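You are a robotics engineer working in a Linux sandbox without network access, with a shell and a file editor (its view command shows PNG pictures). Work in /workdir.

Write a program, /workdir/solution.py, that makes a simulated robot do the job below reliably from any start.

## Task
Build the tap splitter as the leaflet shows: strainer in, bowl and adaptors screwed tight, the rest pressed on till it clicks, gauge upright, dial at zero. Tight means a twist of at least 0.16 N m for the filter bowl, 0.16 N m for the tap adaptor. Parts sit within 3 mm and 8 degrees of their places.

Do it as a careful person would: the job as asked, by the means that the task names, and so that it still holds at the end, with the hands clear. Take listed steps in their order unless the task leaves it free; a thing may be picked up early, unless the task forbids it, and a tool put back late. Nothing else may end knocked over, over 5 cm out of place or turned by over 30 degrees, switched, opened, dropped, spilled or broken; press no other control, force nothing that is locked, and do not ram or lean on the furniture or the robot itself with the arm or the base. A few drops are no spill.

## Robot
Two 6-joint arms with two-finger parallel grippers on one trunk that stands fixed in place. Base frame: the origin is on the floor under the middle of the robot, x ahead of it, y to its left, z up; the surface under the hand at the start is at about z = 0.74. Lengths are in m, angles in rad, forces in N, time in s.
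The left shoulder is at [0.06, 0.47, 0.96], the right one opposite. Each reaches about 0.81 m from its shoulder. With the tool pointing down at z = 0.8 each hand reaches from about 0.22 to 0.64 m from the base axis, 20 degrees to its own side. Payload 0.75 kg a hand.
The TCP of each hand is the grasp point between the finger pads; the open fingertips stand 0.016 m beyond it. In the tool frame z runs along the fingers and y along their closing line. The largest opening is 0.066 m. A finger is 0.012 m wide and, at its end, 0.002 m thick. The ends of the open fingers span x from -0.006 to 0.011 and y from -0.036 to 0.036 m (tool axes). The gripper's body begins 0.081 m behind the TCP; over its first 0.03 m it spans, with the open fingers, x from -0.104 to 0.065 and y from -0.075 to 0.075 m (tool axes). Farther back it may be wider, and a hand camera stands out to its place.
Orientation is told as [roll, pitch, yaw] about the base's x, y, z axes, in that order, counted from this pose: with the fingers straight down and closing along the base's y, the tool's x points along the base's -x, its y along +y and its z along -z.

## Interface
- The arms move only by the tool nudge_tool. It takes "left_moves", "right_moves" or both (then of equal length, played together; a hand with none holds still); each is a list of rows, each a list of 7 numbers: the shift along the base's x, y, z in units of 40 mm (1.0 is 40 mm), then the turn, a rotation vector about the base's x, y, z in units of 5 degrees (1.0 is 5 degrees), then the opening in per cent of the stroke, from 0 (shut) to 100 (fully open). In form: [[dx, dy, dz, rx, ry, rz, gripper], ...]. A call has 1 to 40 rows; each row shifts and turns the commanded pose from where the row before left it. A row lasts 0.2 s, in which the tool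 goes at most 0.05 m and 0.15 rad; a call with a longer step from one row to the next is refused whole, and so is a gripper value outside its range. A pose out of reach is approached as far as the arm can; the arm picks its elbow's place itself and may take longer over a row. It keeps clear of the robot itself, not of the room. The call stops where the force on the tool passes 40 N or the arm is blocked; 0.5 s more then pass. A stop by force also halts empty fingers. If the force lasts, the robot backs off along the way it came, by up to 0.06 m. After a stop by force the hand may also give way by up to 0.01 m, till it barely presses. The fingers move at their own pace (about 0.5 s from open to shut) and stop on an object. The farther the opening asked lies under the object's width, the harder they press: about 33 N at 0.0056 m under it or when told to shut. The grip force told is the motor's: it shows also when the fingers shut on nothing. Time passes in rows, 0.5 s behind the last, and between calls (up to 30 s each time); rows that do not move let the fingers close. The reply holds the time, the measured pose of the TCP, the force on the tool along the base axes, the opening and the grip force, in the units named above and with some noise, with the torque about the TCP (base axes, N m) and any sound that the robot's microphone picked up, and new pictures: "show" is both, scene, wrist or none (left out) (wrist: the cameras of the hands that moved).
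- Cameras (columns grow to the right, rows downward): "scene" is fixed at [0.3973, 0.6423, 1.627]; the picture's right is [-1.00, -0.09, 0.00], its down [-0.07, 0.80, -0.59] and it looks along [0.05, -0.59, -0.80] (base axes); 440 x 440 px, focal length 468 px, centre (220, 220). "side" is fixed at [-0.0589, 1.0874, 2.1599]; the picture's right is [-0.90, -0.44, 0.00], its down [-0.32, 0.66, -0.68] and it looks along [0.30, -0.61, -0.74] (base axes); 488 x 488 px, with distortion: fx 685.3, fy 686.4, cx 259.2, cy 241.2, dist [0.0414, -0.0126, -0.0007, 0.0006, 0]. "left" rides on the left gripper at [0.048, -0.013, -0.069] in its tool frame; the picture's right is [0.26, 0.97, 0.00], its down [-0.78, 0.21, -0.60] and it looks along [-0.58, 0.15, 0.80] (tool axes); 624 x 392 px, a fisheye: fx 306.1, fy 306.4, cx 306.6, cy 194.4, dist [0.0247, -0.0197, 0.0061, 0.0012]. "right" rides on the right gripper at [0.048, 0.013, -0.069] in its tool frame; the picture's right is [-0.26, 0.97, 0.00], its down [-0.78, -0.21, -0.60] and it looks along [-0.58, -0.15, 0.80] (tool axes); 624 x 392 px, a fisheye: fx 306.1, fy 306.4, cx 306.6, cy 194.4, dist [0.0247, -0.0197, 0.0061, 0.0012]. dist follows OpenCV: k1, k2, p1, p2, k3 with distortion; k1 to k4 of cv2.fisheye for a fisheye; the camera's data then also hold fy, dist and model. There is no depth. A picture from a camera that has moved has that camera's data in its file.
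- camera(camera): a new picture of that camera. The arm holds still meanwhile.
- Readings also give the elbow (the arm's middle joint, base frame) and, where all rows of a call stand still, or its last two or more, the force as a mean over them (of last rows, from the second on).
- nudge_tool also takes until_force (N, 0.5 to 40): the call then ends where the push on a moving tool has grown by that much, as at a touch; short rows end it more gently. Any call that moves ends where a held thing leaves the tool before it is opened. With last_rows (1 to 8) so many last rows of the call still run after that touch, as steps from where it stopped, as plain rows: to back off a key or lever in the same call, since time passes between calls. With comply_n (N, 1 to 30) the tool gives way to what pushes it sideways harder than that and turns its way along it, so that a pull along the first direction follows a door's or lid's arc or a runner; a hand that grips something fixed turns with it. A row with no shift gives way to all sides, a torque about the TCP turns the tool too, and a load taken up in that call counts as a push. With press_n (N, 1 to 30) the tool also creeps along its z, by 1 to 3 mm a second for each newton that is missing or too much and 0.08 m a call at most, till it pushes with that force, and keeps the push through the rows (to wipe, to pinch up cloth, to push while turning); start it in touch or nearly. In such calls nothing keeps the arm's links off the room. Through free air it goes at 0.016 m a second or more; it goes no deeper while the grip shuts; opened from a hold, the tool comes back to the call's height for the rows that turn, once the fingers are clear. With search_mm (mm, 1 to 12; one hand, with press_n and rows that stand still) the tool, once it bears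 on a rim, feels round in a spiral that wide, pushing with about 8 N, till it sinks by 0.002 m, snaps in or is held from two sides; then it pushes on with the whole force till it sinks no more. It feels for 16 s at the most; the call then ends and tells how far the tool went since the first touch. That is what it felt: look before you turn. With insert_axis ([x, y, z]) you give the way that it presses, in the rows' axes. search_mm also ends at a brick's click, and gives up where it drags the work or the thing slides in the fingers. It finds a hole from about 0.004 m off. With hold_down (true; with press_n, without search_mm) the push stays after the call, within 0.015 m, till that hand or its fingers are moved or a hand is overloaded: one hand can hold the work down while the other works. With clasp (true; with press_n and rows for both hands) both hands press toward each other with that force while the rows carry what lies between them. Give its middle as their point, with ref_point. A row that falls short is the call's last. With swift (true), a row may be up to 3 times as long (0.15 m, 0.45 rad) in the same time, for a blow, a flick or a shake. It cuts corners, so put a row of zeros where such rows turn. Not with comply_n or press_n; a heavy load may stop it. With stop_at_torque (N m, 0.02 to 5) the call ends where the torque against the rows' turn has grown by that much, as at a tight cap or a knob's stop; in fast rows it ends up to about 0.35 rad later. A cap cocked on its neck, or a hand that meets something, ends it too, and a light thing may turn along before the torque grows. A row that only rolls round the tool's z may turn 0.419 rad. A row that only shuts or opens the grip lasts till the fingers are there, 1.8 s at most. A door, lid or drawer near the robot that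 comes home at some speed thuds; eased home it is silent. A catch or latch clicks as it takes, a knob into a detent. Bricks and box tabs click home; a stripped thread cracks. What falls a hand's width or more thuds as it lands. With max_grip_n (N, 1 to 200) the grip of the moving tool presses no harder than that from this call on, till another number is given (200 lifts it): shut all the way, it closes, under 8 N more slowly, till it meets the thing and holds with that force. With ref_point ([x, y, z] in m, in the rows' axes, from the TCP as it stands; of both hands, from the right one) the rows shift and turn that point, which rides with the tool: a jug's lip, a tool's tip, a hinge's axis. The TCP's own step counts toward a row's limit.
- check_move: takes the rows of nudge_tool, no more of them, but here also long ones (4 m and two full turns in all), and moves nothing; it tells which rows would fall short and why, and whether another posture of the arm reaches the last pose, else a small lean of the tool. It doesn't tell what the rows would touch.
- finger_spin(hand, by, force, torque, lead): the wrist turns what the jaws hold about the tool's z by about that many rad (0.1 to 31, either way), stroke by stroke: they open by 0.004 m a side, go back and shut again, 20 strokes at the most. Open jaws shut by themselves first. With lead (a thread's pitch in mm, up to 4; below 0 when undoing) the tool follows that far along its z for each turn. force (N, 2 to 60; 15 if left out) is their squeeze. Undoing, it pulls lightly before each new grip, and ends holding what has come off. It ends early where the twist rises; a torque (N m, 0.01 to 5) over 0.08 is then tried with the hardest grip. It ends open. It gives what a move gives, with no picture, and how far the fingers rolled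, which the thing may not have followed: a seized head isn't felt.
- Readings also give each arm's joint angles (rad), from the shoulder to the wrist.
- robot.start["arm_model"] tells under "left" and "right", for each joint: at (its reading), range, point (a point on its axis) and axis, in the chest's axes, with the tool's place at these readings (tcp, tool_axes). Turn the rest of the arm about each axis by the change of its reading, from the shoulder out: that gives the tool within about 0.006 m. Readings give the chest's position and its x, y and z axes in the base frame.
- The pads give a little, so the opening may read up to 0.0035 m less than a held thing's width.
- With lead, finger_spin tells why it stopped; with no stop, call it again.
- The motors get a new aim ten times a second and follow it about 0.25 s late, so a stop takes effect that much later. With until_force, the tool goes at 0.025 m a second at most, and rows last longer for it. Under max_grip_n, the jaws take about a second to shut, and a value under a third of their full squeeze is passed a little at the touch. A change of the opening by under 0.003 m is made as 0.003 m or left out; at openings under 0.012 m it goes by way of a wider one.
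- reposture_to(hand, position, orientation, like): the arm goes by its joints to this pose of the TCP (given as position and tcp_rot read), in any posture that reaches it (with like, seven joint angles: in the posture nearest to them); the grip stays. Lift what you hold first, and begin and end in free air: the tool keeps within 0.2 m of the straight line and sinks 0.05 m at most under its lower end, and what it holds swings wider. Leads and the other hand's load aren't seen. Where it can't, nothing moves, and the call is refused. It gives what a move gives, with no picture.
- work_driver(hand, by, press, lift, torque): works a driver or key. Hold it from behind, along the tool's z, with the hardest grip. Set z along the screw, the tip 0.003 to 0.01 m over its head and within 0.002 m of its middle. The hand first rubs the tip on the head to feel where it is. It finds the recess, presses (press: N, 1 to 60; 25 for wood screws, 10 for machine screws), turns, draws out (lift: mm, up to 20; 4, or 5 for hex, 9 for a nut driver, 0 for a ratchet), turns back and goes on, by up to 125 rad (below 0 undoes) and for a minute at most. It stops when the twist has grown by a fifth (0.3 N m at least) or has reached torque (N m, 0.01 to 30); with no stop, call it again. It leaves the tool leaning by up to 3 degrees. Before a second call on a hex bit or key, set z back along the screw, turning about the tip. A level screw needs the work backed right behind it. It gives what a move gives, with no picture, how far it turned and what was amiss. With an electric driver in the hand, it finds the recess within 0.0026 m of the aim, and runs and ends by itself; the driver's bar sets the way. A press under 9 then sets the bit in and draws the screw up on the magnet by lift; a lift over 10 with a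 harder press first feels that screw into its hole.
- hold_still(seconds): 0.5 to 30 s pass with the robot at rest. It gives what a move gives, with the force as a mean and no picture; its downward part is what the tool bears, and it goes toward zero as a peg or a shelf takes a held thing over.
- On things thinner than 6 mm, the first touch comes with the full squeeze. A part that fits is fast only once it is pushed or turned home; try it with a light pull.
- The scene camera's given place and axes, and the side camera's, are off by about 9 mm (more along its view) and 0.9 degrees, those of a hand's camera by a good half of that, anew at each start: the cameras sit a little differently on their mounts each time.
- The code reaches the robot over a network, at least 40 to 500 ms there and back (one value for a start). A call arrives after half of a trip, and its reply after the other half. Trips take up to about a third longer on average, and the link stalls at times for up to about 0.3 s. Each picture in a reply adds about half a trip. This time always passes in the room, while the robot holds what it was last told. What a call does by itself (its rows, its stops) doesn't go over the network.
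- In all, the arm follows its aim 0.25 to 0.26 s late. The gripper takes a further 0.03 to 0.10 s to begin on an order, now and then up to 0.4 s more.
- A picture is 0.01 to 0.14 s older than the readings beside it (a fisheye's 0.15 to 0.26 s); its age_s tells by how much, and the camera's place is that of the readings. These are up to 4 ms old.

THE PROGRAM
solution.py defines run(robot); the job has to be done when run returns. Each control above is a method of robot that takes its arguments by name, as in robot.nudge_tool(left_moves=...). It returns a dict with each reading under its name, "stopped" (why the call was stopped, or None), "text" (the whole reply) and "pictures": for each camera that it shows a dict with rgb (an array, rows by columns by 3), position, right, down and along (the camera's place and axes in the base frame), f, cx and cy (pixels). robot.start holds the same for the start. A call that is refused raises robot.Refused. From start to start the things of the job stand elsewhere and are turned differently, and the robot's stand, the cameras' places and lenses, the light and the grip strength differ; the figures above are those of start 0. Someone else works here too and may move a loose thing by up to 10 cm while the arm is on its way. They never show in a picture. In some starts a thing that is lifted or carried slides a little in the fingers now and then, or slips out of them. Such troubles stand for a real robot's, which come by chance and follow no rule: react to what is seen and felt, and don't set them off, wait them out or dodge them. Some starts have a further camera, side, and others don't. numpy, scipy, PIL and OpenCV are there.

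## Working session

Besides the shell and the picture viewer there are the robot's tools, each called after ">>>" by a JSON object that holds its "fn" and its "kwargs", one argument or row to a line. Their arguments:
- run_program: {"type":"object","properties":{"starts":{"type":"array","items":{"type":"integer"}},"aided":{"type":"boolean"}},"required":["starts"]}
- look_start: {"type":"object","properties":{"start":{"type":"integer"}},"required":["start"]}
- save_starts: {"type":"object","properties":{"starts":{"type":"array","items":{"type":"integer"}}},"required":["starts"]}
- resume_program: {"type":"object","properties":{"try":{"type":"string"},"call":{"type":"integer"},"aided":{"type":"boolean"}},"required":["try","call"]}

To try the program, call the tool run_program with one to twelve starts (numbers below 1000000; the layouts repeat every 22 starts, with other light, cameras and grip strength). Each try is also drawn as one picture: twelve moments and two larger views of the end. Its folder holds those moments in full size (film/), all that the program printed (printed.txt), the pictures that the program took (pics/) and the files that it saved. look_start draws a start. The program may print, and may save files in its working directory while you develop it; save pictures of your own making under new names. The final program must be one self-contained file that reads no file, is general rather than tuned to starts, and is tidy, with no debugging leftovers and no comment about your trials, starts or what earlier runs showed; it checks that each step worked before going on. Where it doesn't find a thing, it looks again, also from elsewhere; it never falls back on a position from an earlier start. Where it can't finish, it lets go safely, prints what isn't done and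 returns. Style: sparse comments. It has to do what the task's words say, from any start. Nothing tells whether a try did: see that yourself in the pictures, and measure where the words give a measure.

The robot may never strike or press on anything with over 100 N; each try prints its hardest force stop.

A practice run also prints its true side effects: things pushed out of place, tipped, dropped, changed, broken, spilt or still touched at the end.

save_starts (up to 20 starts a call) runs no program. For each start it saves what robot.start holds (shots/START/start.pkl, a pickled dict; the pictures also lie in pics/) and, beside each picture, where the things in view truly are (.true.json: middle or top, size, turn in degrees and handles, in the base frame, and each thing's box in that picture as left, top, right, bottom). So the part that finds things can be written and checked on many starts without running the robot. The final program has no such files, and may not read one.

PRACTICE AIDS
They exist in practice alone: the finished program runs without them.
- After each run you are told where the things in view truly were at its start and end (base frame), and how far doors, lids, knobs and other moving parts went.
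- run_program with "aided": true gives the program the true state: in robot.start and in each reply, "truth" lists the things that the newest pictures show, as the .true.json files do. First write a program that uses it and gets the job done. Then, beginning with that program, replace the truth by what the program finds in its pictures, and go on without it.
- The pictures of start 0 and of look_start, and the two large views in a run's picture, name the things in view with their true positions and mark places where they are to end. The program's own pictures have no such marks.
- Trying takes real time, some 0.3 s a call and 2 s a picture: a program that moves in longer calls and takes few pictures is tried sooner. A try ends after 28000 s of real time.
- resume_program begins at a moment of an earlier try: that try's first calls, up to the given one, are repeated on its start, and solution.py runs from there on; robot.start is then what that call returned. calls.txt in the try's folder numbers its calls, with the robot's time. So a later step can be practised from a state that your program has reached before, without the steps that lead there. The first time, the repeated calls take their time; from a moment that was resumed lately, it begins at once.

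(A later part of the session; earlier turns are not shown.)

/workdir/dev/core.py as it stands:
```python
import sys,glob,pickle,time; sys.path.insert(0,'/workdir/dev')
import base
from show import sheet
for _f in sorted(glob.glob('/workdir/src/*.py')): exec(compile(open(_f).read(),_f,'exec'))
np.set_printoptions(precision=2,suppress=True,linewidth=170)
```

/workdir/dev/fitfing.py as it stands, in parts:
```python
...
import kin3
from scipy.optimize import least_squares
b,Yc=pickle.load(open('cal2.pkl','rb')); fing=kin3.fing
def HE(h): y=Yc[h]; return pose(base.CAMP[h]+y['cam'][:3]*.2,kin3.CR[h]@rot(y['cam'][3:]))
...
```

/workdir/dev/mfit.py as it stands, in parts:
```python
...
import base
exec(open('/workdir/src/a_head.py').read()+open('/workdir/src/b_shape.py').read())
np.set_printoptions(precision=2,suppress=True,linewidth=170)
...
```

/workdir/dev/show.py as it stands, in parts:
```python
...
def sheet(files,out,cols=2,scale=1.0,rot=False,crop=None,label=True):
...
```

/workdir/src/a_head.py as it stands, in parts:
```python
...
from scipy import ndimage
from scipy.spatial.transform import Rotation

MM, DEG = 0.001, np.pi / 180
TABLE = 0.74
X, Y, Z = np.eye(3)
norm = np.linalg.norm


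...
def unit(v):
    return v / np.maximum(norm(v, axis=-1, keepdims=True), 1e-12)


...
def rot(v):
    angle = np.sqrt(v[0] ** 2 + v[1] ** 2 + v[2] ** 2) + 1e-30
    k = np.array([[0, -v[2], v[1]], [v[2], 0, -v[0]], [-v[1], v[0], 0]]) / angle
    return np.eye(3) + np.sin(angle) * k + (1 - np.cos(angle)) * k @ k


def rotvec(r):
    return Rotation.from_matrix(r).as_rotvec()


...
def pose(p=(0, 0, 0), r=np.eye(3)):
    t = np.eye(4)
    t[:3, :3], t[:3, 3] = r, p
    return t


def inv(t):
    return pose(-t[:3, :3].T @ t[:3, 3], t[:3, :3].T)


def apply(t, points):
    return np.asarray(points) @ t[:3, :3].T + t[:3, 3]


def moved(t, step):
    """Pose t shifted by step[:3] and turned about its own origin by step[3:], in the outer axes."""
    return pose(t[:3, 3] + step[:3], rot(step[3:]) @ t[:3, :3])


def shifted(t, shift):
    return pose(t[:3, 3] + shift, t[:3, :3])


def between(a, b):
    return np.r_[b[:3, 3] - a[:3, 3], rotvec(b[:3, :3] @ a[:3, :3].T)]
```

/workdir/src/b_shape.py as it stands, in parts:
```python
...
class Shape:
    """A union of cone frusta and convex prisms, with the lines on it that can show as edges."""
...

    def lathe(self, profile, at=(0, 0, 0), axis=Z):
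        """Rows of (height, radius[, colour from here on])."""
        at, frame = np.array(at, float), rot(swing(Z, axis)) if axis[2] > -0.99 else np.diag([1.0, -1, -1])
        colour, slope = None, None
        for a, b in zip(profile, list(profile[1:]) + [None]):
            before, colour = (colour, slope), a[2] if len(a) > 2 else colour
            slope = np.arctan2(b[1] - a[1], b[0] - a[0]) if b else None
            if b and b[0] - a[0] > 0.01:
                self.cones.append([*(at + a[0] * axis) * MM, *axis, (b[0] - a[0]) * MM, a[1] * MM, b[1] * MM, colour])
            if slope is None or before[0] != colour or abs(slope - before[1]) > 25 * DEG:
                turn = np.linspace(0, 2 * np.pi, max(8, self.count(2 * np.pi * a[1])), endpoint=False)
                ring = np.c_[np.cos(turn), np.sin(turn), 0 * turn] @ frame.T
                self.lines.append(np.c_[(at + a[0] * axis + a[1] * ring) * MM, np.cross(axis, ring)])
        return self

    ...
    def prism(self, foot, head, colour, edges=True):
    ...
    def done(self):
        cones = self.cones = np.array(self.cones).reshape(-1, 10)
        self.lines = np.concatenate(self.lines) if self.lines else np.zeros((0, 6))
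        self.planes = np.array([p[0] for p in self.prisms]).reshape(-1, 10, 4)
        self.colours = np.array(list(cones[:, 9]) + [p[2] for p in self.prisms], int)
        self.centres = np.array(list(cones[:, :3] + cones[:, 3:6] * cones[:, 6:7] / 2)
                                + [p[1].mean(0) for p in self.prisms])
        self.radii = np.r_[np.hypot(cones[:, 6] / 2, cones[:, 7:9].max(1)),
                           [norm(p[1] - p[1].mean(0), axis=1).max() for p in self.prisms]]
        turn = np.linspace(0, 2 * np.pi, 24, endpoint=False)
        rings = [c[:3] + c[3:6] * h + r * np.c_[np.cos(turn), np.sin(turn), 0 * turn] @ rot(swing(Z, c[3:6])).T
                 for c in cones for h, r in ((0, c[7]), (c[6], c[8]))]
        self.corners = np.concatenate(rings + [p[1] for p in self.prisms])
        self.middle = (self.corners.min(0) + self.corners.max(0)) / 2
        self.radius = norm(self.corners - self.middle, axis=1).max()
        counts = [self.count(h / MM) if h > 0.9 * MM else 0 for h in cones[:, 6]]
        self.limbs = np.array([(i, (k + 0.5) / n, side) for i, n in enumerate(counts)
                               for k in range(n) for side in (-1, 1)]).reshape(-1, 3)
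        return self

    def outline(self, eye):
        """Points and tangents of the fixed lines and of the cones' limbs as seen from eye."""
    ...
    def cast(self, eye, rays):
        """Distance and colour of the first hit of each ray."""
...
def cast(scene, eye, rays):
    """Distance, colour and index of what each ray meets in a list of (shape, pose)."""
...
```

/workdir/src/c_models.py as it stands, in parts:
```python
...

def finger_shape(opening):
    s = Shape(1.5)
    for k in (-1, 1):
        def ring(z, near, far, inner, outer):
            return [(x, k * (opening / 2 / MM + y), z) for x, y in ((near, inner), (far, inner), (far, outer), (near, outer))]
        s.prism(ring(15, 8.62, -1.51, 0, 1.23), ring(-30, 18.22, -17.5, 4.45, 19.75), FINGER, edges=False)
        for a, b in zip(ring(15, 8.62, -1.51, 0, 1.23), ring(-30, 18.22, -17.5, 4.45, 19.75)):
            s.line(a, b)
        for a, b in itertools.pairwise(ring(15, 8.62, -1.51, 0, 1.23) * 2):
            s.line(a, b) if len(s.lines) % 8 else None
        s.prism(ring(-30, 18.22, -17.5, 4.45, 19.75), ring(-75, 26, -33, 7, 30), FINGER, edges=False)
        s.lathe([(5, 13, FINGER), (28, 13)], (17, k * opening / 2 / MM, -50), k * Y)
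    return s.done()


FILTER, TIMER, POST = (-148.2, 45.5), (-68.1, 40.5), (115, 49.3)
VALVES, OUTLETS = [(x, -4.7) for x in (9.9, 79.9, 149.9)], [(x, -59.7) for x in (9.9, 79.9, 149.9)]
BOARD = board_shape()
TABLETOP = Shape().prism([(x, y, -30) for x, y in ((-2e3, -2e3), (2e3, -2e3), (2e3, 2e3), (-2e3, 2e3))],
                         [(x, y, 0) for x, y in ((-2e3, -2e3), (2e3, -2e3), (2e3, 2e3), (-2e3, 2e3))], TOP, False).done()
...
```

View /workdir/view/v.png

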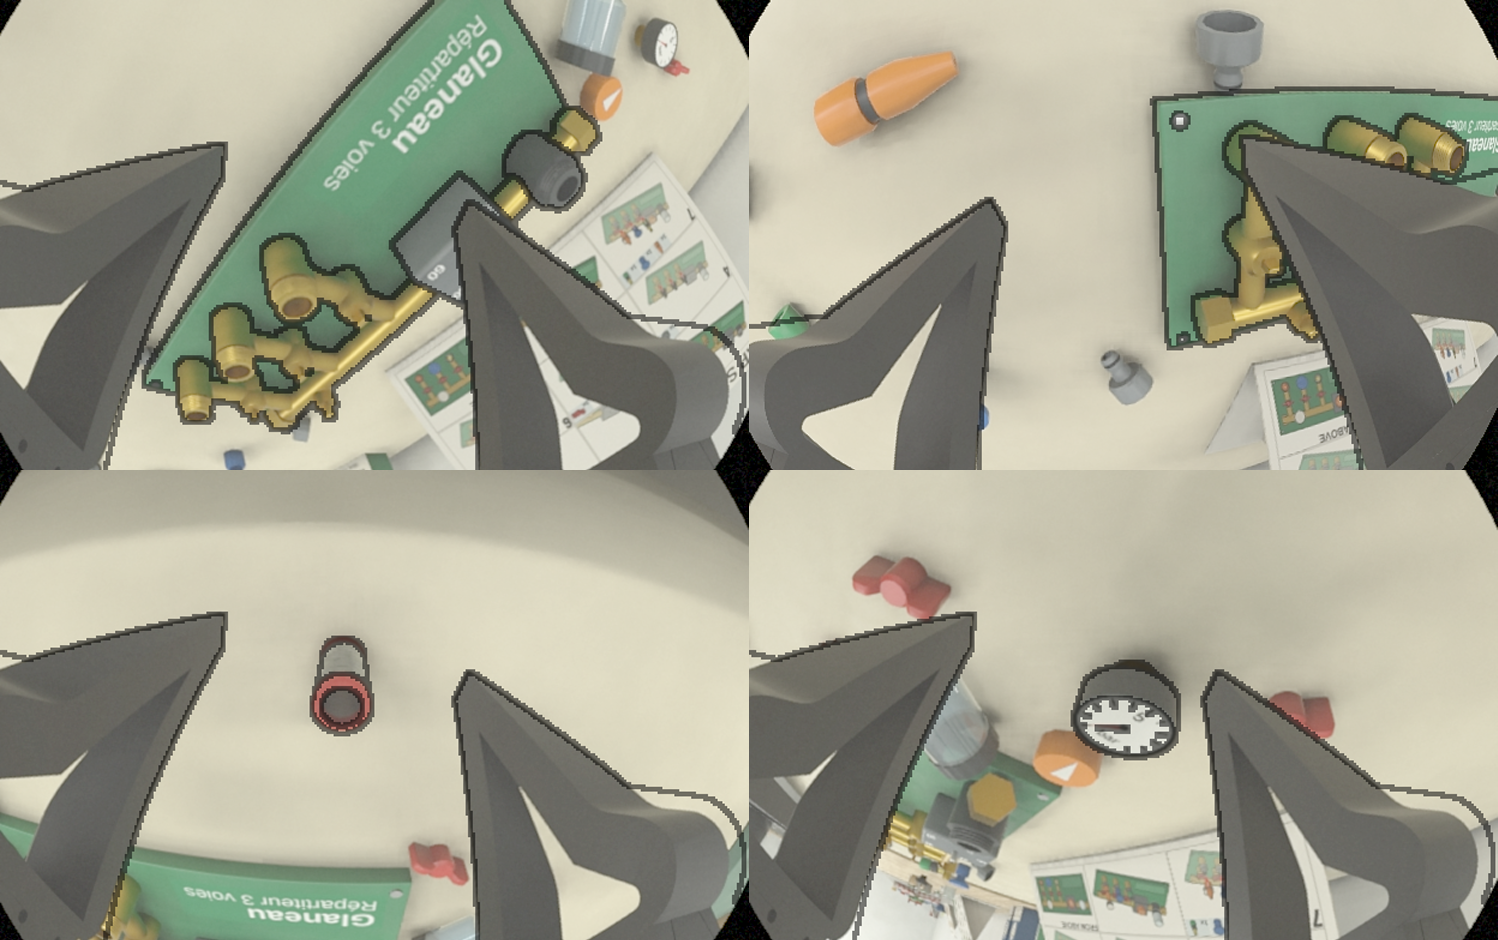

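```bash
cd /workdir; python3 - <<'E'
s=open('src/c_models.py').read()
a=s.index('def finger_shape'); b=s.index('FILTER, TIMER, POST')
s=s[:a]+'''def finger_sections(opening, side):
    """Cross-sections of one finger: at its tip, where its straight edges end, and at its root."""
    return [[(x, side * (opening / 2 / MM + y), z) for x, y in ((near, inner), (far, inner), (far, outer), (near, outer))]
            for z, near, far, inner, outer in ((15, 8.62, -1.51, 0, 1.23), (-30, 18.22, -17.5, 4.45, 19.75),
                                               (-75, 26, -33, 8, 30))]


def finger_shape(opening):
    s = Shape(1.5)
    for side in (-1, 1):
        tip, waist, root = finger_sections(opening, side)
        s.prism(tip, waist, FINGER, False).prism(waist, root, FINGER, False)
        s.lathe([(5, 12, FINGER), (28, 12)], (17, side * opening / 2 / MM, -51), side * Y, False)
        for k in range(4):
            s.line(tip[k], waist[k])
            s.line(tip[k], tip[k - 1])
    return s.done()


'''+s[b:]
open('src/c_models.py','w').write(s)
s=open('src/b_shape.py').read()
s=s.replace("def lathe(self, profile, at=(0, 0, 0), axis=Z):","def lathe(self, profile, at=(0, 0, 0), axis=Z, edges=True):")
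s=s.replace("(b[0] - a[0]) * MM, a[1] * MM, b[1] * MM, colour])","(b[0] - a[0]) * MM, a[1] * MM, b[1] * MM, colour, edges])")
s=s.replace("if slope is None or before[0] != colour or abs(slope - before[1]) > 25 * DEG:","if edges and (slope is None or before[0] != colour or abs(slope - before[1]) > 25 * DEG):")
s=s.replace("reshape(-1, 10)\n","reshape(-1, 11)\n").replace("for h in cones[:, 6]]","for h in cones[:, 6] * cones[:, 10]]")
open('src/b_shape.py','w').write(s)
s=open('src/a_head.py').read()
s=s.replace('''    return np.r_[b[:3, 3] - a[:3, 3], rotvec(b[:3, :3] @ a[:3, :3].T)]''','''    return np.concatenate([b[..., :3, 3] - a[..., :3, 3], rotvec(b[..., :3, :3] @ a[..., :3, :3].swapaxes(-1, -2))], -1)''')
s=s.replace('''def inv(t):
    return pose(-t[:3, :3].T @ t[:3, 3], t[:3, :3].T)
''','''def spin(axis, angles):
    """Poses turned by these angles about axis 0, 1 or 2."""
    t, i, j = np.tile(np.eye(4), np.shape(angles) + (1, 1)), (axis + 1) % 3, (axis + 2) % 3
    t[..., i, i], t[..., j, j], t[..., j, i], t[..., i, j] = np.cos(angles), np.cos(angles), np.sin(angles), -np.sin(angles)
    return t
''').replace("norm = np.linalg.norm\n","norm, inv = np.linalg.norm, np.linalg.inv\n").replace("from scipy.spatial","from scipy.optimize import least_squares\nfrom scipy.spatial")
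open('src/a_head.py','w').write(s)
E
cat > src/d_arm.py <<'E'


# ---------------------------------------------------------------- arms

DOWN = np.diag([-1.0, 1.0, -1.0])
UPPER, BEND = np.hypot(0.06, 0.3), np.arctan2(0.06, 0.3)
LOWEST, HIGHEST = np.array([-2.0, -1.5, 0.6, -2.8, 0.3, -2.85]), np.array([2.0, 1.18, 2.9, 2.8, 2.1, 2.85])
STROKE = 0.066


def forward(q):
    """Tool pose from the shoulder for rows of six joint angles."""
    a, b, c, d, e, f = np.moveaxis(q, -1, 0)
    return (spin(2, a) @ spin(1, b) @ pose((0.06, 0, 0.3)) @ spin(1, c) @ pose((0, 0, 0.3))
            @ spin(2, d) @ spin(1, e) @ spin(2, f) @ pose((0, 0, 0.2)))


def backward(t):
    """Joint angles for tool poses from the shoulder; beyond reach the elbow is straight."""
    wrist = t[..., :3, 3] - 0.2 * t[..., :3, 2]
    elbow = np.arccos(np.clip(((wrist ** 2).sum(-1) - UPPER ** 2 - 0.09) / (0.6 * UPPER), -1, 1))
    turn = np.arctan2(wrist[..., 1], wrist[..., 0])
    lift = (np.arctan2(norm(wrist[..., :2], axis=-1), wrist[..., 2])
            - np.arctan2(0.3 * np.sin(elbow), UPPER + 0.3 * np.cos(elbow)))
    m = spin(1, -lift - elbow) @ spin(2, -turn) @ t
    return np.stack([turn, lift - BEND, elbow + BEND, np.arctan2(m[..., 1, 2], m[..., 0, 2]),
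                     np.arccos(np.clip(m[..., 2, 2], -1, 1)), np.arctan2(m[..., 2, 1], -m[..., 2, 0])], -1)


def leeway(q):
    return np.minimum(q - LOWEST, HIGHEST - q).min(-1)


class Arm:
    """One arm. Joint angles are as read; poses are true ones, by way of the calibrated errors."""

    def __init__(self, robot, hand):
        self.robot, self.hand, self.side = robot, hand, 1 if hand == 'left' else -1
        self.shoulder = pose(np.add(robot.start['chest position'], robot.start['arm_model'][hand]['point'][1]))
        self.take(robot.start)
        shot = robot.start['pictures'][hand]
        axes = Rotation.from_matrix(np.array([shot['right'], shot['down'], shot['along']]).T).as_matrix()
        self.stated_mount = pose((0.048, -0.013 * self.side, -0.0697), self.read[:3, :3].T @ axes)
        self.correct(np.zeros(18))
        self.aim, self.grip, self.lead = self.read, 100, np.zeros(6)
        self.play, self.planned = np.array([5, 20, 9, 7, 6, 7]) * 1e-3, self.joints
        self.table_colour = None

    def correct(self, errors):
        self.base, self.offsets, self.mount = moved(self.shoulder, errors[:6]), errors[6:12], moved(self.stated_mount, errors[12:])

    def tool(self, q=None):
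        return self.base @ forward((self.joints if q is None else q) + self.offsets)

    def solve(self, tool):
        return backward(inv(self.base) @ tool) - self.offsets

    def take(self, reply):
        self.reply, self.opening = reply, reply[self.hand + '_opening']
        turn = Rotation.from_euler('xyz', reply[self.hand + '_tcp_rot']).as_matrix()
        self.read = pose(reply[self.hand + '_position'], turn @ DOWN)
        self.joints = backward(inv(self.shoulder) @ self.read)

    def resync(self):
        self.aim, self.planned, self.lead = self.read, self.joints, np.zeros(6)

    def send(self, aims, **options):
        """Commands a list of joint angles, one row or more for each. Tells whether all rows ran."""
        rows = []
        for aim in self.shoulder @ forward(np.array(aims)):
            step = between(self.aim, aim)
            count = int(max(norm(step[:3]) / 0.045, norm(step[3:]) / 0.14)) + 1
            rows += [[*step[:3] / count / 0.04, *step[3:] / count / (5 * DEG), self.grip]] * count
            self.aim = aim
        for first in range(0, len(rows), 40):
            self.take(self.robot.nudge_tool(**{self.hand + '_moves': rows[first:first + 40]}, **options))
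            if self.reply['stopped'] or 'out of reach' in self.reply['text']:
                self.resync()
                return False
        return True

    def follow(self, route, pace=1.0, **options):
        """Goes through these joint angles; each joint is led by the play that its friction gives it."""
        aims = []
        for goal in route:
            poses = forward(np.linspace(self.planned, goal, 9))
            steps = between(poses[:-1], poses[1:])
            count = int(8 * max(norm(steps[:, :3], axis=1).max() / 0.04, norm(steps[:, 3:], axis=1).max() / 0.13) / pace) + 1
            for q in np.linspace(self.planned, goal, count + 1)[1:]:
                self.lead = np.clip(self.lead + 3 * (q - self.planned), -self.play, self.play)
                self.planned = q
                aims.append(q + self.lead)
        return self.send(aims, **options)

    def settle(self, goal, way=-Z, tolerance=0.7 * MM, route=(), tries=6):
        """Comes to the goal with every joint moving as it will go on along way, till the lag is learnt."""
        q = self.solve(goal)
        signs = np.where(self.solve(shifted(goal, 0.01 * way)) - q > -1e-3, 1, -1)
        signs[1] = 1
        back = signs * np.array([8, 16, 12, 14, 12, 14]) * 1e-3
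        for attempt in range(tries):
            if not self.follow([*route, q - back, q - back, q - back / 2, q, q]):
                return False
            route, miss = (), between(goal, self.tool())
            self.aim = moved(self.aim, miss * (0.5 if attempt and norm(miss[:3]) < 3 * MM else 1))
            along = miss[:3] @ way
            if norm(miss[:3] - along * way) < tolerance and abs(along) < 4 * tolerance and norm(miss[3:]) < tolerance / 0.06:
                break
        return True
E
cat > src/e_vision.py <<'E'


# ---------------------------------------------------------------- pictures

# Per colour: mean and spread of red-green, green-blue and log brightness, in hundredths, relative to the table top.
TINTS = np.array([
    (0, 0, 0, 1e-3, 1e-3, 1e-3), (0, 0, -8, 1.3, 1.5, 28), (-16, 6, -75, 4, 3, 35), (5, 17, -75, 6, 3.5, 45),
    (-2, -4, -125, 2.5, 2.5, 32), (-3, -6, -72, 2, 2, 32), (-2, -5, -65, 1.6, 1.8, 26), (-2, -4, 13, 1.6, 1.8, 20),
    (27, -1, -70, 6, 3, 25), (20, 12, -48, 3.5, 3.5, 25), (-9, -23, -60, 3, 4, 28), (-23, 12, -68, 4.5, 3, 24),
    (2, 24, -40, 2.5, 3.5, 24), (-5, -7, -25, 1.8, 2, 20), (-1, -2, -50, 1.8, 2, 25), (-1, -3, -135, 3, 3, 32),
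    (-2, -4, -5, 1.6, 1.8, 22), (-10, 2, -50, 6, 4, 30)], np.float32) / 100
STRAY = 0.04


def tint(rgb):
    total = rgb.sum(-1) + 0.15
    return np.stack([(rgb[..., 0] - rgb[..., 1]) / total, (rgb[..., 1] - rgb[..., 2]) / total,
                     np.log(np.maximum(total, 0.1) / 3.15)], -1)


def likeness(tints, colours):
    model = TINTS[colours]
    return np.exp(-0.5 * (((tints - model[..., :3]) / model[..., 3:]) ** 2).sum(-1))


class Picture:
    """What a hand's fisheye camera saw, with colours relative to the table top's."""

    def __init__(self, shot, arm):
        self.arm, self.joints, self.fingers = arm, arm.joints, finger_shape(arm.opening)
        self.focal, self.centre = np.array([shot['f'], shot['fy']]), np.array([shot['cx'], shot['cy']])
        self.angles = np.linspace(0, 1.3, 400)
        self.radii = self.angles * np.polyval([*shot['dist'][::-1], 1], self.angles ** 2)
        rgb = cv2.GaussianBlur(shot['rgb'].astype(np.float32), (0, 0), 0.6)
        self.size, some = np.array(rgb.shape[1::-1]), rgb[::3, ::3].reshape(-1, 3)
        if arm.table_colour is None:
            arm.table_colour = np.median(some[some.sum(1) > np.percentile(some.sum(1), 65)], 0)
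        for _ in range(3):
            plain = likeness(tint(some / arm.table_colour), TOP) > 0.4
            if plain.mean() > 0.1:
                arm.table_colour = np.median(some[plain], 0)
        self.rgb = rgb / arm.table_colour
        self.tints = tint(self.rgb)
        self.refresh()

    def refresh(self):
        self.tool = self.arm.tool(self.joints)
        self.pose = self.tool @ self.arm.mount
        self.eye = self.pose[:3, 3]

    def project(self, points):
        """Pixels of points, and which of them lie in the picture."""
        p = (points - self.eye) @ self.pose[:3, :3]
        out = np.hypot(p[..., 0], p[..., 1]) + 1e-12
        off = np.arctan2(out, p[..., 2])
        pixels = p[..., :2] * (np.interp(off, self.angles, self.radii) / out)[..., None] * self.focal + self.centre
        return pixels, (off < 1.07) & ((pixels > 3) & (pixels < self.size - 4)).all(-1)

    def rays(self, pixels):
        p = (pixels - self.centre) / self.focal
        off = np.interp(norm(p, axis=-1), self.radii, self.angles)
        return np.concatenate([unit(p) * np.sin(off)[..., None], np.cos(off)[..., None]], -1) @ self.pose[:3, :3].T

    def edges(self, shape, at, scene, reach):
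        """For each visible edge point of the shape: how it moves with the pose, and where edges lie across it."""
        points, tangents = shape.outline(apply(inv(at), self.eye))
        points, tangents = apply(at, points), tangents @ at[:3, :3].T
        pixels, inside = self.project(points)
        distance = norm(points - self.eye, axis=1)
        inside &= (distance > 0.02) & (norm(np.cross(tangents, points - self.eye), axis=1) > 0.25 * distance)
        scene = [(shape, at), *scene] + ([] if shape is self.fingers else [(self.fingers, self.tool)])
        inside[inside] = cast(scene, self.eye, unit(points[inside] - self.eye))[0] > distance[inside] - 0.6 * MM
        points, pixels = points[inside], pixels[inside]
        along = unit(self.project(points + 1e-4 * tangents[inside])[0] - pixels)
        across = along[:, ::-1] * [1, -1]
        depth, colours, owners = cast(scene, self.eye, self.rays(np.r_[pixels - 1.5 * across, pixels + 1.5 * across]))
        hidden = (owners > 0) & (depth < np.tile(distance[inside], 2) - 3 * MM)
        keep = ~hidden.reshape(2, -1).any(0) & (owners == 0).reshape(2, -1).any(0)
        if not keep.any():
            return np.zeros((0, 6)), *np.zeros((2, 0, 4 * reach + 1)), np.zeros(0, bool)
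        points, pixels, along, across = points[keep], pixels[keep], along[keep], across[keep]
        first, second = colours.reshape(2, -1)[:, keep, None]
        offsets = np.arange(-reach - 2, reach + 2.1, 0.5)
        line = pixels[:, None] + offsets[:, None] * across[:, None]
        profile = sum(cv2.remap(self.rgb, (line + k * along[:, None]).astype(np.float32), None, cv2.INTER_CUBIC,
                                borderMode=cv2.BORDER_REPLICATE) for k in (-1, 0, 1)) / 3
        slope = norm(profile[:, 4:-2] - profile[:, 2:-4], axis=2)
        before, here, after = slope[:, :-2], slope[:, 1:-1], slope[:, 2:]
        peak = (here > before) & (here >= after)
        places = offsets[4:-4] + np.where(peak, (before - after) / np.minimum(before - 2 * here + after, -1e-6) / 4, 0)
        a, b = likeness(tint(profile), first) + STRAY, likeness(tint(profile), second) + STRAY
        strong = (first != second)[:, 0]
        sides = np.where(strong[:, None], (a / (a + b))[:, :-8] * (b / (a + b))[:, 8:], 0.4 * (a[:, :-8] * a[:, 8:]) ** 0.25)
        weights = peak * here ** 3 / (here ** 2 + 0.07 ** 2) * sides
        weights *= (weights / (weights.max(1, keepdims=True) + 1e-9)) ** 0.5 / (here + 1e-9)
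        gain = np.stack([((self.project(points + 1e-5 * e)[0] - pixels) * across).sum(1) / 1e-5 for e in np.eye(3)], 1)
        return np.c_[gain, np.cross(points - at[:3, 3], gain)], places, weights, strong

    def backdrop(self, scene):
        """For every second pixel: how far the known scene is, and how well it explains the colour."""
        pixels = np.stack(np.meshgrid(*[np.arange(0, n, 2) for n in self.size]), -1)
        depth, colours, _ = cast([(self.fingers, self.tool), *scene], self.eye, self.rays(pixels).reshape(-1, 3))
        colours = colours.reshape(pixels.shape[:2])
        explained = np.maximum.reduce([likeness(self.tints[::2, ::2], np.roll(colours, k, (0, 1)))
                                       for k in ((0, 0), (0, 1), (0, -1), (1, 0), (-1, 0))])
        return ndimage.minimum_filter(depth.reshape(colours.shape), 3), explained

    def votes(self, points, colours, backdrop, slack=0.006):
        """How much the pixel of each point speaks for its colour (0 to 1), and whether it can be seen."""
        pixels, seen = self.project(points)
        u, v = np.moveaxis(np.where(seen[..., None], pixels + 0.5, 0).astype(int), -1, 0)
        like = likeness(self.tints[v, u], colours)
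        seen &= norm(points - self.eye, axis=-1) < backdrop[0][v // 2, u // 2] + slack
        return like / (like + backdrop[1][v // 2, u // 2] + STRAY) * seen, seen

    def evidence(self, shape, at, backdrop, shifts=np.zeros((1, 3)), grid=36):
        """For each shift of the shape: the area that speaks for it and the area in sight, in square metres."""
        middle = apply(at, shape.middle)
        side = unit(np.cross(middle - self.eye, [0.3, 0.9, 0.1]))
        steps = np.linspace(-1, 1, grid) * shape.radius
        rays = unit(middle - self.eye + steps[:, None, None] * side + steps[:, None] * np.cross(unit(middle - self.eye), side))
        depth, colours, _ = cast([(shape, at)], self.eye, rays.reshape(-1, 3))
        hit = depth < np.inf
        points = self.eye + rays.reshape(-1, 3)[hit] * depth[hit, None]
        votes, seen = self.votes(points + shifts[:, None], colours[hit], backdrop)
        return np.array([votes.sum(1), seen.sum(1)]) * (steps[1] - steps[0]) ** 2


def fit(shape, at, pictures, scene, spread, reaches=(8, 4, 2, 2), axes=np.eye(3), prior=None):
    """Moves a shape onto the pictures' edges. Gives its pose, the information on it and the share of edges met."""
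    prior, frame = at if prior is None else prior, np.kron(np.eye(2), axes)
    stiffness = frame @ np.diag(1 / np.square(spread)) @ frame.T
    for reach in reaches:
        gain, places, weights, strong = map(np.concatenate, zip(*[p.edges(shape, at, scene, reach) for p in pictures]))
        step, pull = np.zeros(6), stiffness @ between(at, prior)
        for sigma in np.geomspace(reach / 2, max(0.5, reach / 5), 6):
            near = weights * np.exp(-0.5 * ((places - (gain @ step)[:, None]) / sigma) ** 2)
            total = near.sum(1)
            met = total / (total + 0.06)
            weighted = gain.T * met * np.where(strong, 1, 0.4) / (4 * sigma ** 2)
            information = weighted @ gain
            step = np.linalg.solve(information + stiffness, pull + weighted @ ((near * places).sum(1) / (total + 1e-9)))
        at = moved(at, step)
    return at, information, met[strong].sum() / (strong.sum() + 10)


def scan(shape, poses, pictures, backdrops, span, count, grid=18):
    """The given poses, each shifted over the table to where the colours fit it best; the best first."""
    steps = np.linspace(-span, span, count)
    shifts = np.array([(x, y, 0) for x in steps for y in steps])
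    found = []
    for at in poses:
        support, area = sum(p.evidence(shape, at, b, shifts, grid) for p, b in zip(pictures, backdrops))
        score = support - 0.4 * area
        found.append((score.max(), shifted(at, shifts[score.argmax()])))
    return [at for _, at in sorted(found, key=lambda f: -f[0])]
E
cat > dev/t4.py <<'E'
from core import *
class Rb: pass
def load(s):
    r=Rb(); r.start=pickle.load(open(f'/workdir/shots/{s}/start.pkl','rb')); return r
def draw(p,items,gam=.6,scale=1):
    im=(255*np.clip(p.rgb*.65,0,1)**gam).astype(np.uint8)[:,:,::-1].copy(); im=cv2.resize(im,None,fx=scale,fy=scale,interpolation=cv2.INTER_CUBIC)
    for shape,at in items:
        P=apply(at,shape.outline(apply(inv(at),p.eye))[0]); uv,ok=p.project(P); d=norm(P-p.eye,axis=1)
        ok&=cast(items+[(p.fingers,p.tool)]*(not any(s is p.fingers for s,_ in items)),p.eye,unit(P-p.eye))[0]>d-.0006
        for q in (uv[ok]+.5)*scale-.5: cv2.circle(im,tuple((q*16).round().astype(int)),9,(255,0,255),-1,cv2.LINE_AA,4)
    return im
if __name__=='__main__':
  ims=[]; TB=(TABLETOP,pose((0,0,TABLE)))
  for s in range(0,22):
    r=load(s)
    for h in ('left','right'):
        a=Arm(r,h); p=Picture(r.start['pictures'][h],a); t0=time.time()
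        at,H,met=fit(p.fingers,p.tool,[p],[],[.008]*3+[.012]*3,(40,25,12,6,3,2),prior=p.tool)
        a.mount=inv(at)@p.pose; p.refresh(); e=between(a.stated_mount,a.mount); t1=time.time()
        b=[p.backdrop([TB])]
        c=scan(BOARD,[pose((.5,0,TABLE),rot(Z*y*DEG)) for y in range(-180,180,10)],[p],b,.12,13,30)
        c=scan(BOARD,[moved(c[0],np.r_[0,0,0,0,0,y*DEG]) for y in range(-6,7,3)],[p],b,.016,9,40)
        B,H,m2=fit(BOARD,c[0],[p],[TB],[.03]*3+[.06]*3,(16,10,6,3,2))
        print(s,h,e[:3]*1e3,e[3:]/DEG,round(met,2),'board',B[:3,3]*1e3,rotvec(B[:3,:3]@rot(Z*np.pi/2))/DEG,round(m2,2),round(t1-t0,2),round(time.time()-t1,2))
        if s in (2,10,14,15,9,17): ims.append(draw(p,[(BOARD,B),(p.fingers,p.tool)]))
  sheet(ims,'/workdir/view/v.png',3,.85)
E
cd dev; python3 t4.py
```

```text
0 left [2.81 5.89 0.77] [-0.18 -0.11 -0.57] 0.76 board [518.4   35.73 737.22] [1.09 0.57 3.01] 0.74 0.03 0.55
0 right [-0.52 -0.48  3.81] [ 0.08 -0.74  0.44] 0.76 board [493.51   4.19 727.17] [-1.11  3.38 -0.18] 0.71 0.03 0.5
1 left [-0.58  0.6  -5.72] [ 0.04 -0.12 -0.24] 0.76 board [516.45  43.24 729.47] [ 3.93 -0.77 -0.59] 0.72 0.03 0.52
1 right [-4.81  1.71  3.44] [-0.18 -0.49  0.3 ] 0.75 board [506.15  15.68 741.31] [ 0.51  1.2  -1.45] 0.73 0.03 0.53
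2 left [3.87 1.63 5.11] [-0.71 -0.42 -0.39] 0.77 board [498.77  84.77 731.72] [0.74 2.57 1.97] 0.72 0.03 0.5
2 right [  8.73  -3.53 -10.73] [0.21 0.34 0.66] 0.75 board [523.73  58.14 739.38] [-2.68 -2.56 -0.36] 0.7 0.03 0.46
3 left [ 0.35 -1.97  3.83] [ 0.19  0.36 -0.31] 0.77 board [522.52  85.82 736.23] [1.15 0.47 3.63] 0.7 0.02 0.51
3 right [-2.05  3.96  6.01] [-0.21 -0.16  0.28] 0.74 board [508.68  72.51 743.69] [ 0.1  -0.42  0.74] 0.81 0.03 0.52
4 left [ 1.9  -1.68  0.09] [-0.1   0.11 -0.43] 0.71 board [503.61  50.76 756.8 ] [-3.97  1.21  0.63] 0.76 0.03 0.5
4 right [ 0.56 -3.69 -2.65] [ 0.19 -0.39  0.51] 0.76 board [514.59  78.39 745.23] [-0.01 -1.89  1.35] 0.79 0.03 0.51
5 left [ 2.73 -1.89 -1.26] [-0.65 -0.69 -0.45] 0.74 board [497.35 -39.38 741.63] [-0.61  1.01 -1.65] 0.73 0.03 0.54
5 right [ 1.5  -3.12  0.94] [-0.18  0.06  0.37] 0.77 board [514.   -36.04 743.36] [ 0.44 -0.51 -3.1 ] 0.72 0.03 0.57
6 left [-1.7   3.86  3.28] [-0.22 -0.02 -0.28] 0.76 board [528.93  17.35 750.44] [-0.56 -2.26  2.02] 0.78 0.03 0.52
6 right [-2.97 -0.64  4.29] [ 0.06 -0.51  0.15] 0.78 board [528.19  32.58 755.7 ] [ 0.16 -3.62  0.82] 0.73 0.03 0.5
7 left [-1.18 -1.39  2.22] [-0.17 -0.61 -0.09] 0.76 board [490.42  61.69 739.39] [-2.18  3.6   0.46] 0.76 0.03 0.54
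7 right [-8.34 -2.17  7.88] [ 0.38 -0.34  0.18] 0.78 board [524.96  49.45 735.06] [-3.85 -2.37  0.49] 0.74 0.03 0.53
8 left [1.09 4.63 2.21] [-0.05  0.05 -0.15] 0.76 board [500.23  53.38 746.22] [-1.74  0.68 -1.51] 0.78 0.03 0.55
8 right [ 2.42 -0.53 -0.18] [ 0.72 -0.17 -0.08] 0.79 board [523.    62.87 744.34] [-2.65 -3.42  0.97] 0.76 0.03 0.63
9 left [ 6.39 -1.38 -5.11] [-0.2  -0.39 -0.13] 0.75 board [497.77  -4.35 722.4 ] [ 3.31  2.25 -1.05] 0.67 0.06 0.56
9 right [ 3.01  4.52 -9.59] [ 0.49 -0.62 -0.26] 0.72 board [493.17 -15.04 739.96] [ 3.94  2.54 -2.96] 0.68 0.03 0.54
10 left [  1.32   2.57 -11.28] [-0.35  0.03 -0.02] 0.76 board [536.56  85.59 745.02] [ 2.55 -3.28  1.62] 0.74 0.03 0.49
10 right [  6.28   3.65 -10.67] [ 0.19 -0.25 -0.21] 0.71 board [516.6   63.78 742.81] [-0.01 -0.23 -1.66] 0.7 0.03 0.53
11 left [-2.14  0.64 -2.15] [ 0.13 -0.88  0.35] 0.75 board [495.77 -98.3  748.8 ] [-3.67  2.63  1.01] 0.74 0.03 0.56
11 right [-1.12 -2.2  -1.66] [ 0.17 -0.63  0.24] 0.78 board [ 515.75 -106.52  743.58] [-1.6  -0.27 -2.77] 0.72 0.03 0.53
12 left [-10.16   0.79   4.94] [-0.39 -0.14  0.14] 0.74 board [509.48  17.18 741.38] [ 0.96 -1.22 -2.15] 0.78 0.03 0.48
12 right [-5.08  2.35 -4.73] [ 0.33 -0.23  0.39] 0.76 board [513.26   3.88 738.67] [-0.55  0.24 -3.97] 0.73 0.03 0.5
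13 left [ 3.6  -2.39 -3.97] [-0.73  0.21 -0.56] 0.78 board [ 522.93 -116.97  737.85] [ 2.44 -1.72  1.31] 0.74 0.03 0.47
13 right [ 2.95 -2.59 -6.97] [ 0.31 -0.15 -0.25] 0.71 board [ 506.55 -127.1   742.79] [ 0.91  0.67 -0.12] 0.76 0.03 0.44
14 left [ 8.13  0.52 -8.32] [ 0.23 -0.04  0.  ] 0.76 board [505.95  64.29 743.11] [-1.48  1.06  1.07] 0.72 0.02 0.48
14 right [-3.4   5.84  2.83] [ 0.14 -0.22  0.31] 0.74 board [517.97  63.59 742.03] [-0.6  -0.78 -1.06] 0.73 0.03 0.46
15 left [-4.02  0.68 -0.52] [-0.34 -0.67 -0.16] 0.77 board [519.84  -0.84 736.67] [1.33 0.41 4.49] 0.7 0.03 0.43
15 right [  5.95   5.87 -10.77] [0.21 0.01 0.6 ] 0.76 board [504.85 -46.63 733.97] [-0.18  2.09 -3.74] 0.75 0.02 0.44
16 left [ 8.9  -1.72 -9.84] [-0.01  0.09 -0.59] 0.71 board [ 523.03 -133.59  749.53] [-0.6  -1.65  1.36] 0.75 0.02 0.46
16 right [ 8.35  0.3  -6.24] [ 0.23 -0.19 -0.05] 0.76 board [ 512.68 -102.84  751.82] [ 3.22 -1.31 -0.29] 0.77 0.02 0.46
17 left [ 1.42  5.86 -1.49] [-0.19 -0.02 -0.43] 0.7 board [ 513.92 -122.88  735.47] [0.94 0.24 0.83] 0.74 0.03 0.45
17 right [-0.13 -0.51 -5.61] [0.25 0.03 0.33] 0.7 board [530.37 -63.66 742.75] [-2.14 -4.3   0.36] 0.36 0.03 0.44
18 left [ 3.63  1.02 -5.37] [ 0.05 -0.09 -0.59] 0.79 board [525.16  -8.95 727.11] [ 5.31 -4.01 -2.45] 0.74 0.02 0.5
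18 right [-3.15 -3.96  5.28] [ 0.3  -0.47 -0.86] 0.77 board [514.73 -53.41 738.36] [-1.89  0.26 -2.57] 0.7 0.03 0.48
19 left [-1.47 -2.31 -8.87] [-0.24 -0.   -0.21] 0.75 board [508.16 -81.67 740.99] [-0.57  0.82  0.69] 0.8 0.03 0.44
19 right [-1.37 -3.42  1.85] [ 0.3  -0.37  0.18] 0.78 board [503.58 -78.56 741.19] [ 2.21  2.13 -3.39] 0.78 0.02 0.44
20 left [-0.44 -4.92 -6.93] [-0.25 -0.22  0.13] 0.73 board [516.1   33.44 735.22] [ 2.85 -0.81  0.  ] 0.69 0.02 0.43
20 right [-7.27 -0.89 -0.43] [ 0.23 -0.54  0.12] 0.76 board [505.84  11.79 736.55] [ 0.38  1.3  -1.91] 0.7 0.02 0.43
21 left [ 3.03 -2.51  0.42] [-0.3  -0.17 -0.68] 0.73 board [504.49  36.41 728.98] [ 2.97  1.01 -1.11] 0.68 0.02 0.43
21 right [  6.06   3.15 -11.21] [ 0.37 -0.04  0.28] 0.78 board [499.27  22.41 741.03] [ 2.58  3.09 -2.09] 0.78 0.02 0.43
```

View /workdir/view/v.png

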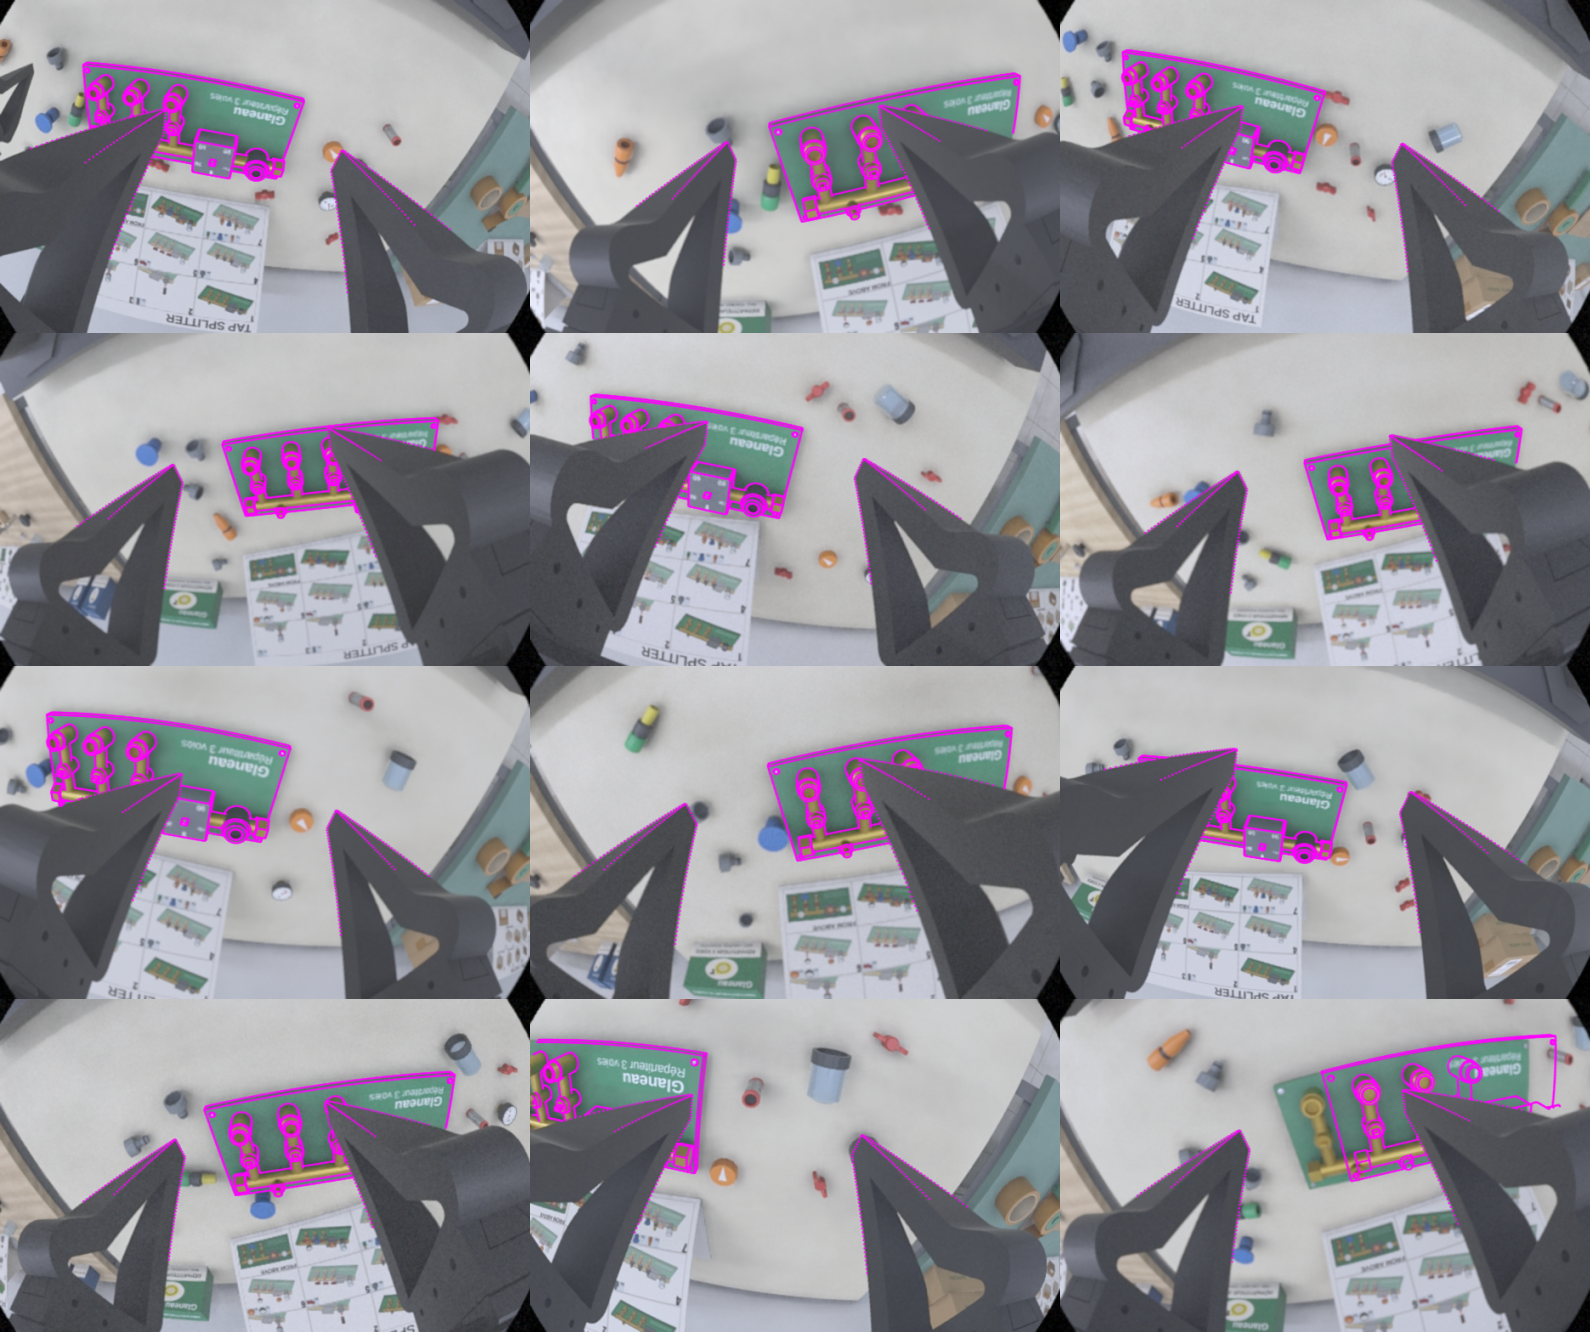

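```bash
cd /workdir; cat >> src/c_models.py <<'E'


def box_points(low, high, spacing=16):
    axes = [np.linspace(a, b, int((b - a) / spacing) + 2) for a, b in zip(low, high)]
    points = np.array(list(itertools.product(*axes)))
    return points[((points == low) | (points == high)).any(1)] * MM


BODY = np.concatenate([box_points((-35, -78, -112), (28, 78, -75)), box_points((40, -28, -95), (66, 28, -66)),
                       box_points((-106, -28, -140), (-45, 28, -84), 22), box_points((-35, -35, -250), (35, 35, -125), 36)])


def finger_points(opening):
    points = []
    for side in (-1, 1):
        tip, waist, root = (np.r_[s, (s + np.roll(s, 1, 0)) / 2] for s in np.array(finger_sections(opening, side)))
        points += [tip + k * (waist - tip) for k in (0, 0.1, 0.22, 0.36, 0.5, 0.66, 0.82)]
        points += [waist + k * (root - waist) for k in (0, 0.2, 0.45, 0.7)]
        points += [[(x, side * (opening / 2 / MM + y), z) for x, z in ((25, -42), (29, -51)) for y in (5, 16, 28)]]
    return np.concatenate(points) * MM
E
cat > dev/survey.py <<'E'
from t4 import *
r=load(0); a=Arm(r,'left'); p=Picture(r.start['pictures']['left'],a); rng=np.random.default_rng(0); print(len(BODY),len(finger_points(.066)))
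def toolpose(x,y,z,yaw,pitch): return pose((x,y,z),rot(Z*yaw*DEG)@rot(Y*pitch*DEG)@DOWN)
cells=np.array([(x,y,.755) for x in np.arange(.24,.81,.03) for y in np.arange(-.12,.64,.03) if not (x>.68 and y<.12)])
Bs=[pose((.51,y,TABLE),rot(-Z*np.pi/2)) for y in (-.12,0,.07)]
sig=np.r_[[.015]*3,.01,.01,.001,[.025]*6,[.0005]*3,[.004]*3]
def jac(f):
    out=[]
    for e in np.r_[np.zeros((1,18)),np.eye(18)*1e-6]: a.correct(e); out.append(f())
    a.correct(np.zeros(18)); return np.array([between(out[0],o)/1e-6 for o in out[1:]]).T
C=[]
while len(C)<1500:
    v=np.round([rng.uniform(.22,.66),rng.uniform(-.03,.55),rng.uniform(.9,1.08)],2).tolist()+[int(rng.integers(-20,14))*10,int(rng.integers(-3,5))*10]
    T=toolpose(*v); q=a.solve(T); H=apply(T,np.r_[BODY,finger_points(.066)])
    if leeway(q)<0.1 or q[4]<.5 or H[:,2].min()<.88 or ((H[:,0]>.56+.36*(np.minimum(H[:,2],1.05)-.74))&(H[:,1]<.46)&(H[:,2]<1.06)).any() or H[:,1].min()<-.15: continue
    p.joints=q; p.refresh(); uv,ok=p.project(cells); d=norm(cells-p.eye,axis=1)
    for o in ([0,0,0],[.03,0,0],[-.03,0,0],[0,.03,0],[0,-.03,0]): ok&=(cast([(p.fingers,p.tool)],p.eye,unit(cells+o-p.eye))[0]>1)&p.project(cells+o)[1]
    cov=ok*np.clip((.62-d)/.25,0,1)*np.clip((p.eye[2]-.75)/d/.55,0,1); J=jac(lambda:a.tool(q)@a.mount); I=[]
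    for B in Bs:
        g,_,_,s=p.edges(BOARD,B,[],2); g=g[s]
        g=np.c_[g[:,:3],g[:,3:]+np.cross(B[:3,3]-p.eye,g[:,:3])]
        W=inv(inv(g.T@g*.5+np.eye(6))+np.diag(np.r_[[3e-4]*3,[1.5e-3]*3]**2))*(len(g)>150); I.append(J.T@W@J)
    C.append((v,q,cov,np.array(I)))
work=[toolpose(x,y,.78,yaw,pt) for x,y in ((.3,.2),(.3,.5),(.5,.4),(.6,.5),(.5,.1),(.33,0)) for yaw,pt in ((0,0),(-90,0),(90,0),(-160,0),(-20,-30),(-20,30))]
Jw=np.array([jac(lambda:a.tool(q))[:3] for q in [a.solve(T) for T in work]]); M=np.einsum('nki,nkj->ij',Jw,Jw)/len(Jw)
def cost(S):
    I=sum(C[i][3] for i in S)+np.diag(1/sig**2); e=np.sqrt(np.einsum('bij,ij->b',inv(I),M))*1e3; cv=sum(C[i][2] for i in S)
    return e.mean()+12*(np.clip(1.8-cv,0,2)**2).mean(),e,(cv<.7).mean(),(cv<1.4).mean()
for n in (6,7,8):
    S=list(rng.integers(0,len(C),n))
    for it in range(4):
        for k in range(n): S[k]=min(range(len(C)),key=lambda i:cost(S[:k]+[i]+S[k+1:])[0])
    print(n,cost(S)); S.sort(key=lambda i:C[i][0][3])
    for i in S: print(C[i][0],C[i][1],round(C[i][2].mean(),2),round(np.trace(C[i][3][1])/1e6,1))
E
cd dev; time python3 survey.py
```

```text
306 188
6 (np.float64(3.4974922372456065), array([1.23, 0.97, 0.9 ]), np.float64(0.041666666666666664), np.float64(0.27708333333333335))
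[0.61, 0.51, 1.01, -200, 30] [ 0.16  0.37  1.32 -0.29  1.01 -2.53] 0.34 19.1
[0.4, 0.05, 1.01, -160, 40] [-1.13  0.58  1.05  0.7   1.47  1.61] 0.31 41.2
[0.46, 0.29, 0.97, -120, 10] [-0.5   0.29  1.49  0.18  1.36  1.55] 0.35 33.6
[0.42, 0.55, 1.02, -100, 10] [0.13 0.   1.71 0.17 1.38 1.84] 0.32 13.8
[0.25, -0.02, 0.95, -10, 0] [-1.2   0.63  0.99  0.    1.52 -1.03] 0.29 32.9
[0.47, 0.24, 0.92, 30, 10] [-0.45  0.51  1.32 -0.15  1.42 -0.94] 0.34 37.5
7 (np.float64(2.0175244668114387), array([1.13, 1.02, 0.93]), np.float64(0.0), np.float64(0.1375))
[0.63, 0.43, 1.04, -200, 40] [ 0.01  0.32  1.36 -0.31  0.82 -2.65] 0.29 12.9
[0.48, 0.12, 0.99, -180, 40] [-0.88  0.37  1.45  0.66  0.94  1.97] 0.29 43.8
[0.47, 0.16, 0.96, -140, -30] [-0.47  0.73  0.87 -0.49  1.74  1.94] 0.21 40.5
[0.4, 0.47, 0.98, -120, 40] [-0.38 -0.11  2.13  0.78  1.14  1.36] 0.3 0.0
[0.46, 0.17, 0.94, -100, 20] [-0.76  0.68  0.98  0.29  1.67  0.99] 0.3 47.5
[0.42, 0.55, 1.02, -100, 10] [0.13 0.   1.71 0.17 1.38 1.84] 0.32 13.8
[0.31, 0.21, 0.98, -10, 20] [-0.71  0.23  1.58 -0.18  1.64 -0.52] 0.34 22.7
8 (np.float64(1.4315999639977814), array([1.23, 0.94, 0.87]), np.float64(0.0), np.float64(0.075))
[0.43, 0.16, 1.03, -150, 30] [-0.9   0.35  1.28  0.52  1.45  1.66] 0.34 30.1
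[0.29, 0.43, 1.01, -110, 40] [-0.71 -0.32  2.23  0.64  1.53  1.08] 0.28 0.0
[0.46, 0.17, 0.94, -100, 20] [-0.76  0.68  0.98  0.29  1.67  0.99] 0.3 47.5
[0.46, 0.49, 0.99, -70, 20] [-0.1   0.25  1.52  0.31  1.54  1.08] 0.33 15.0
[0.59, 0.5, 0.99, -50, -30] [ 0.22  0.44  1.28 -0.5   1.21  1.22] 0.2 22.1
[0.52, 0.22, 1.05, -20, -20] [-0.52  0.34  1.18  0.06  1.28 -0.18] 0.19 28.1
[0.24, -0.03, 0.98, -10, 0] [-1.23  0.67  0.84  0.    1.64 -1.05] 0.27 30.0
[0.47, 0.48, 1.05, 130, 30] [ 0.24 -0.    1.7  -0.5   1.24 -1.91] 0.32 10.2
real	0m45.085s
user	0m47.441s
sys	0m1.424s
```

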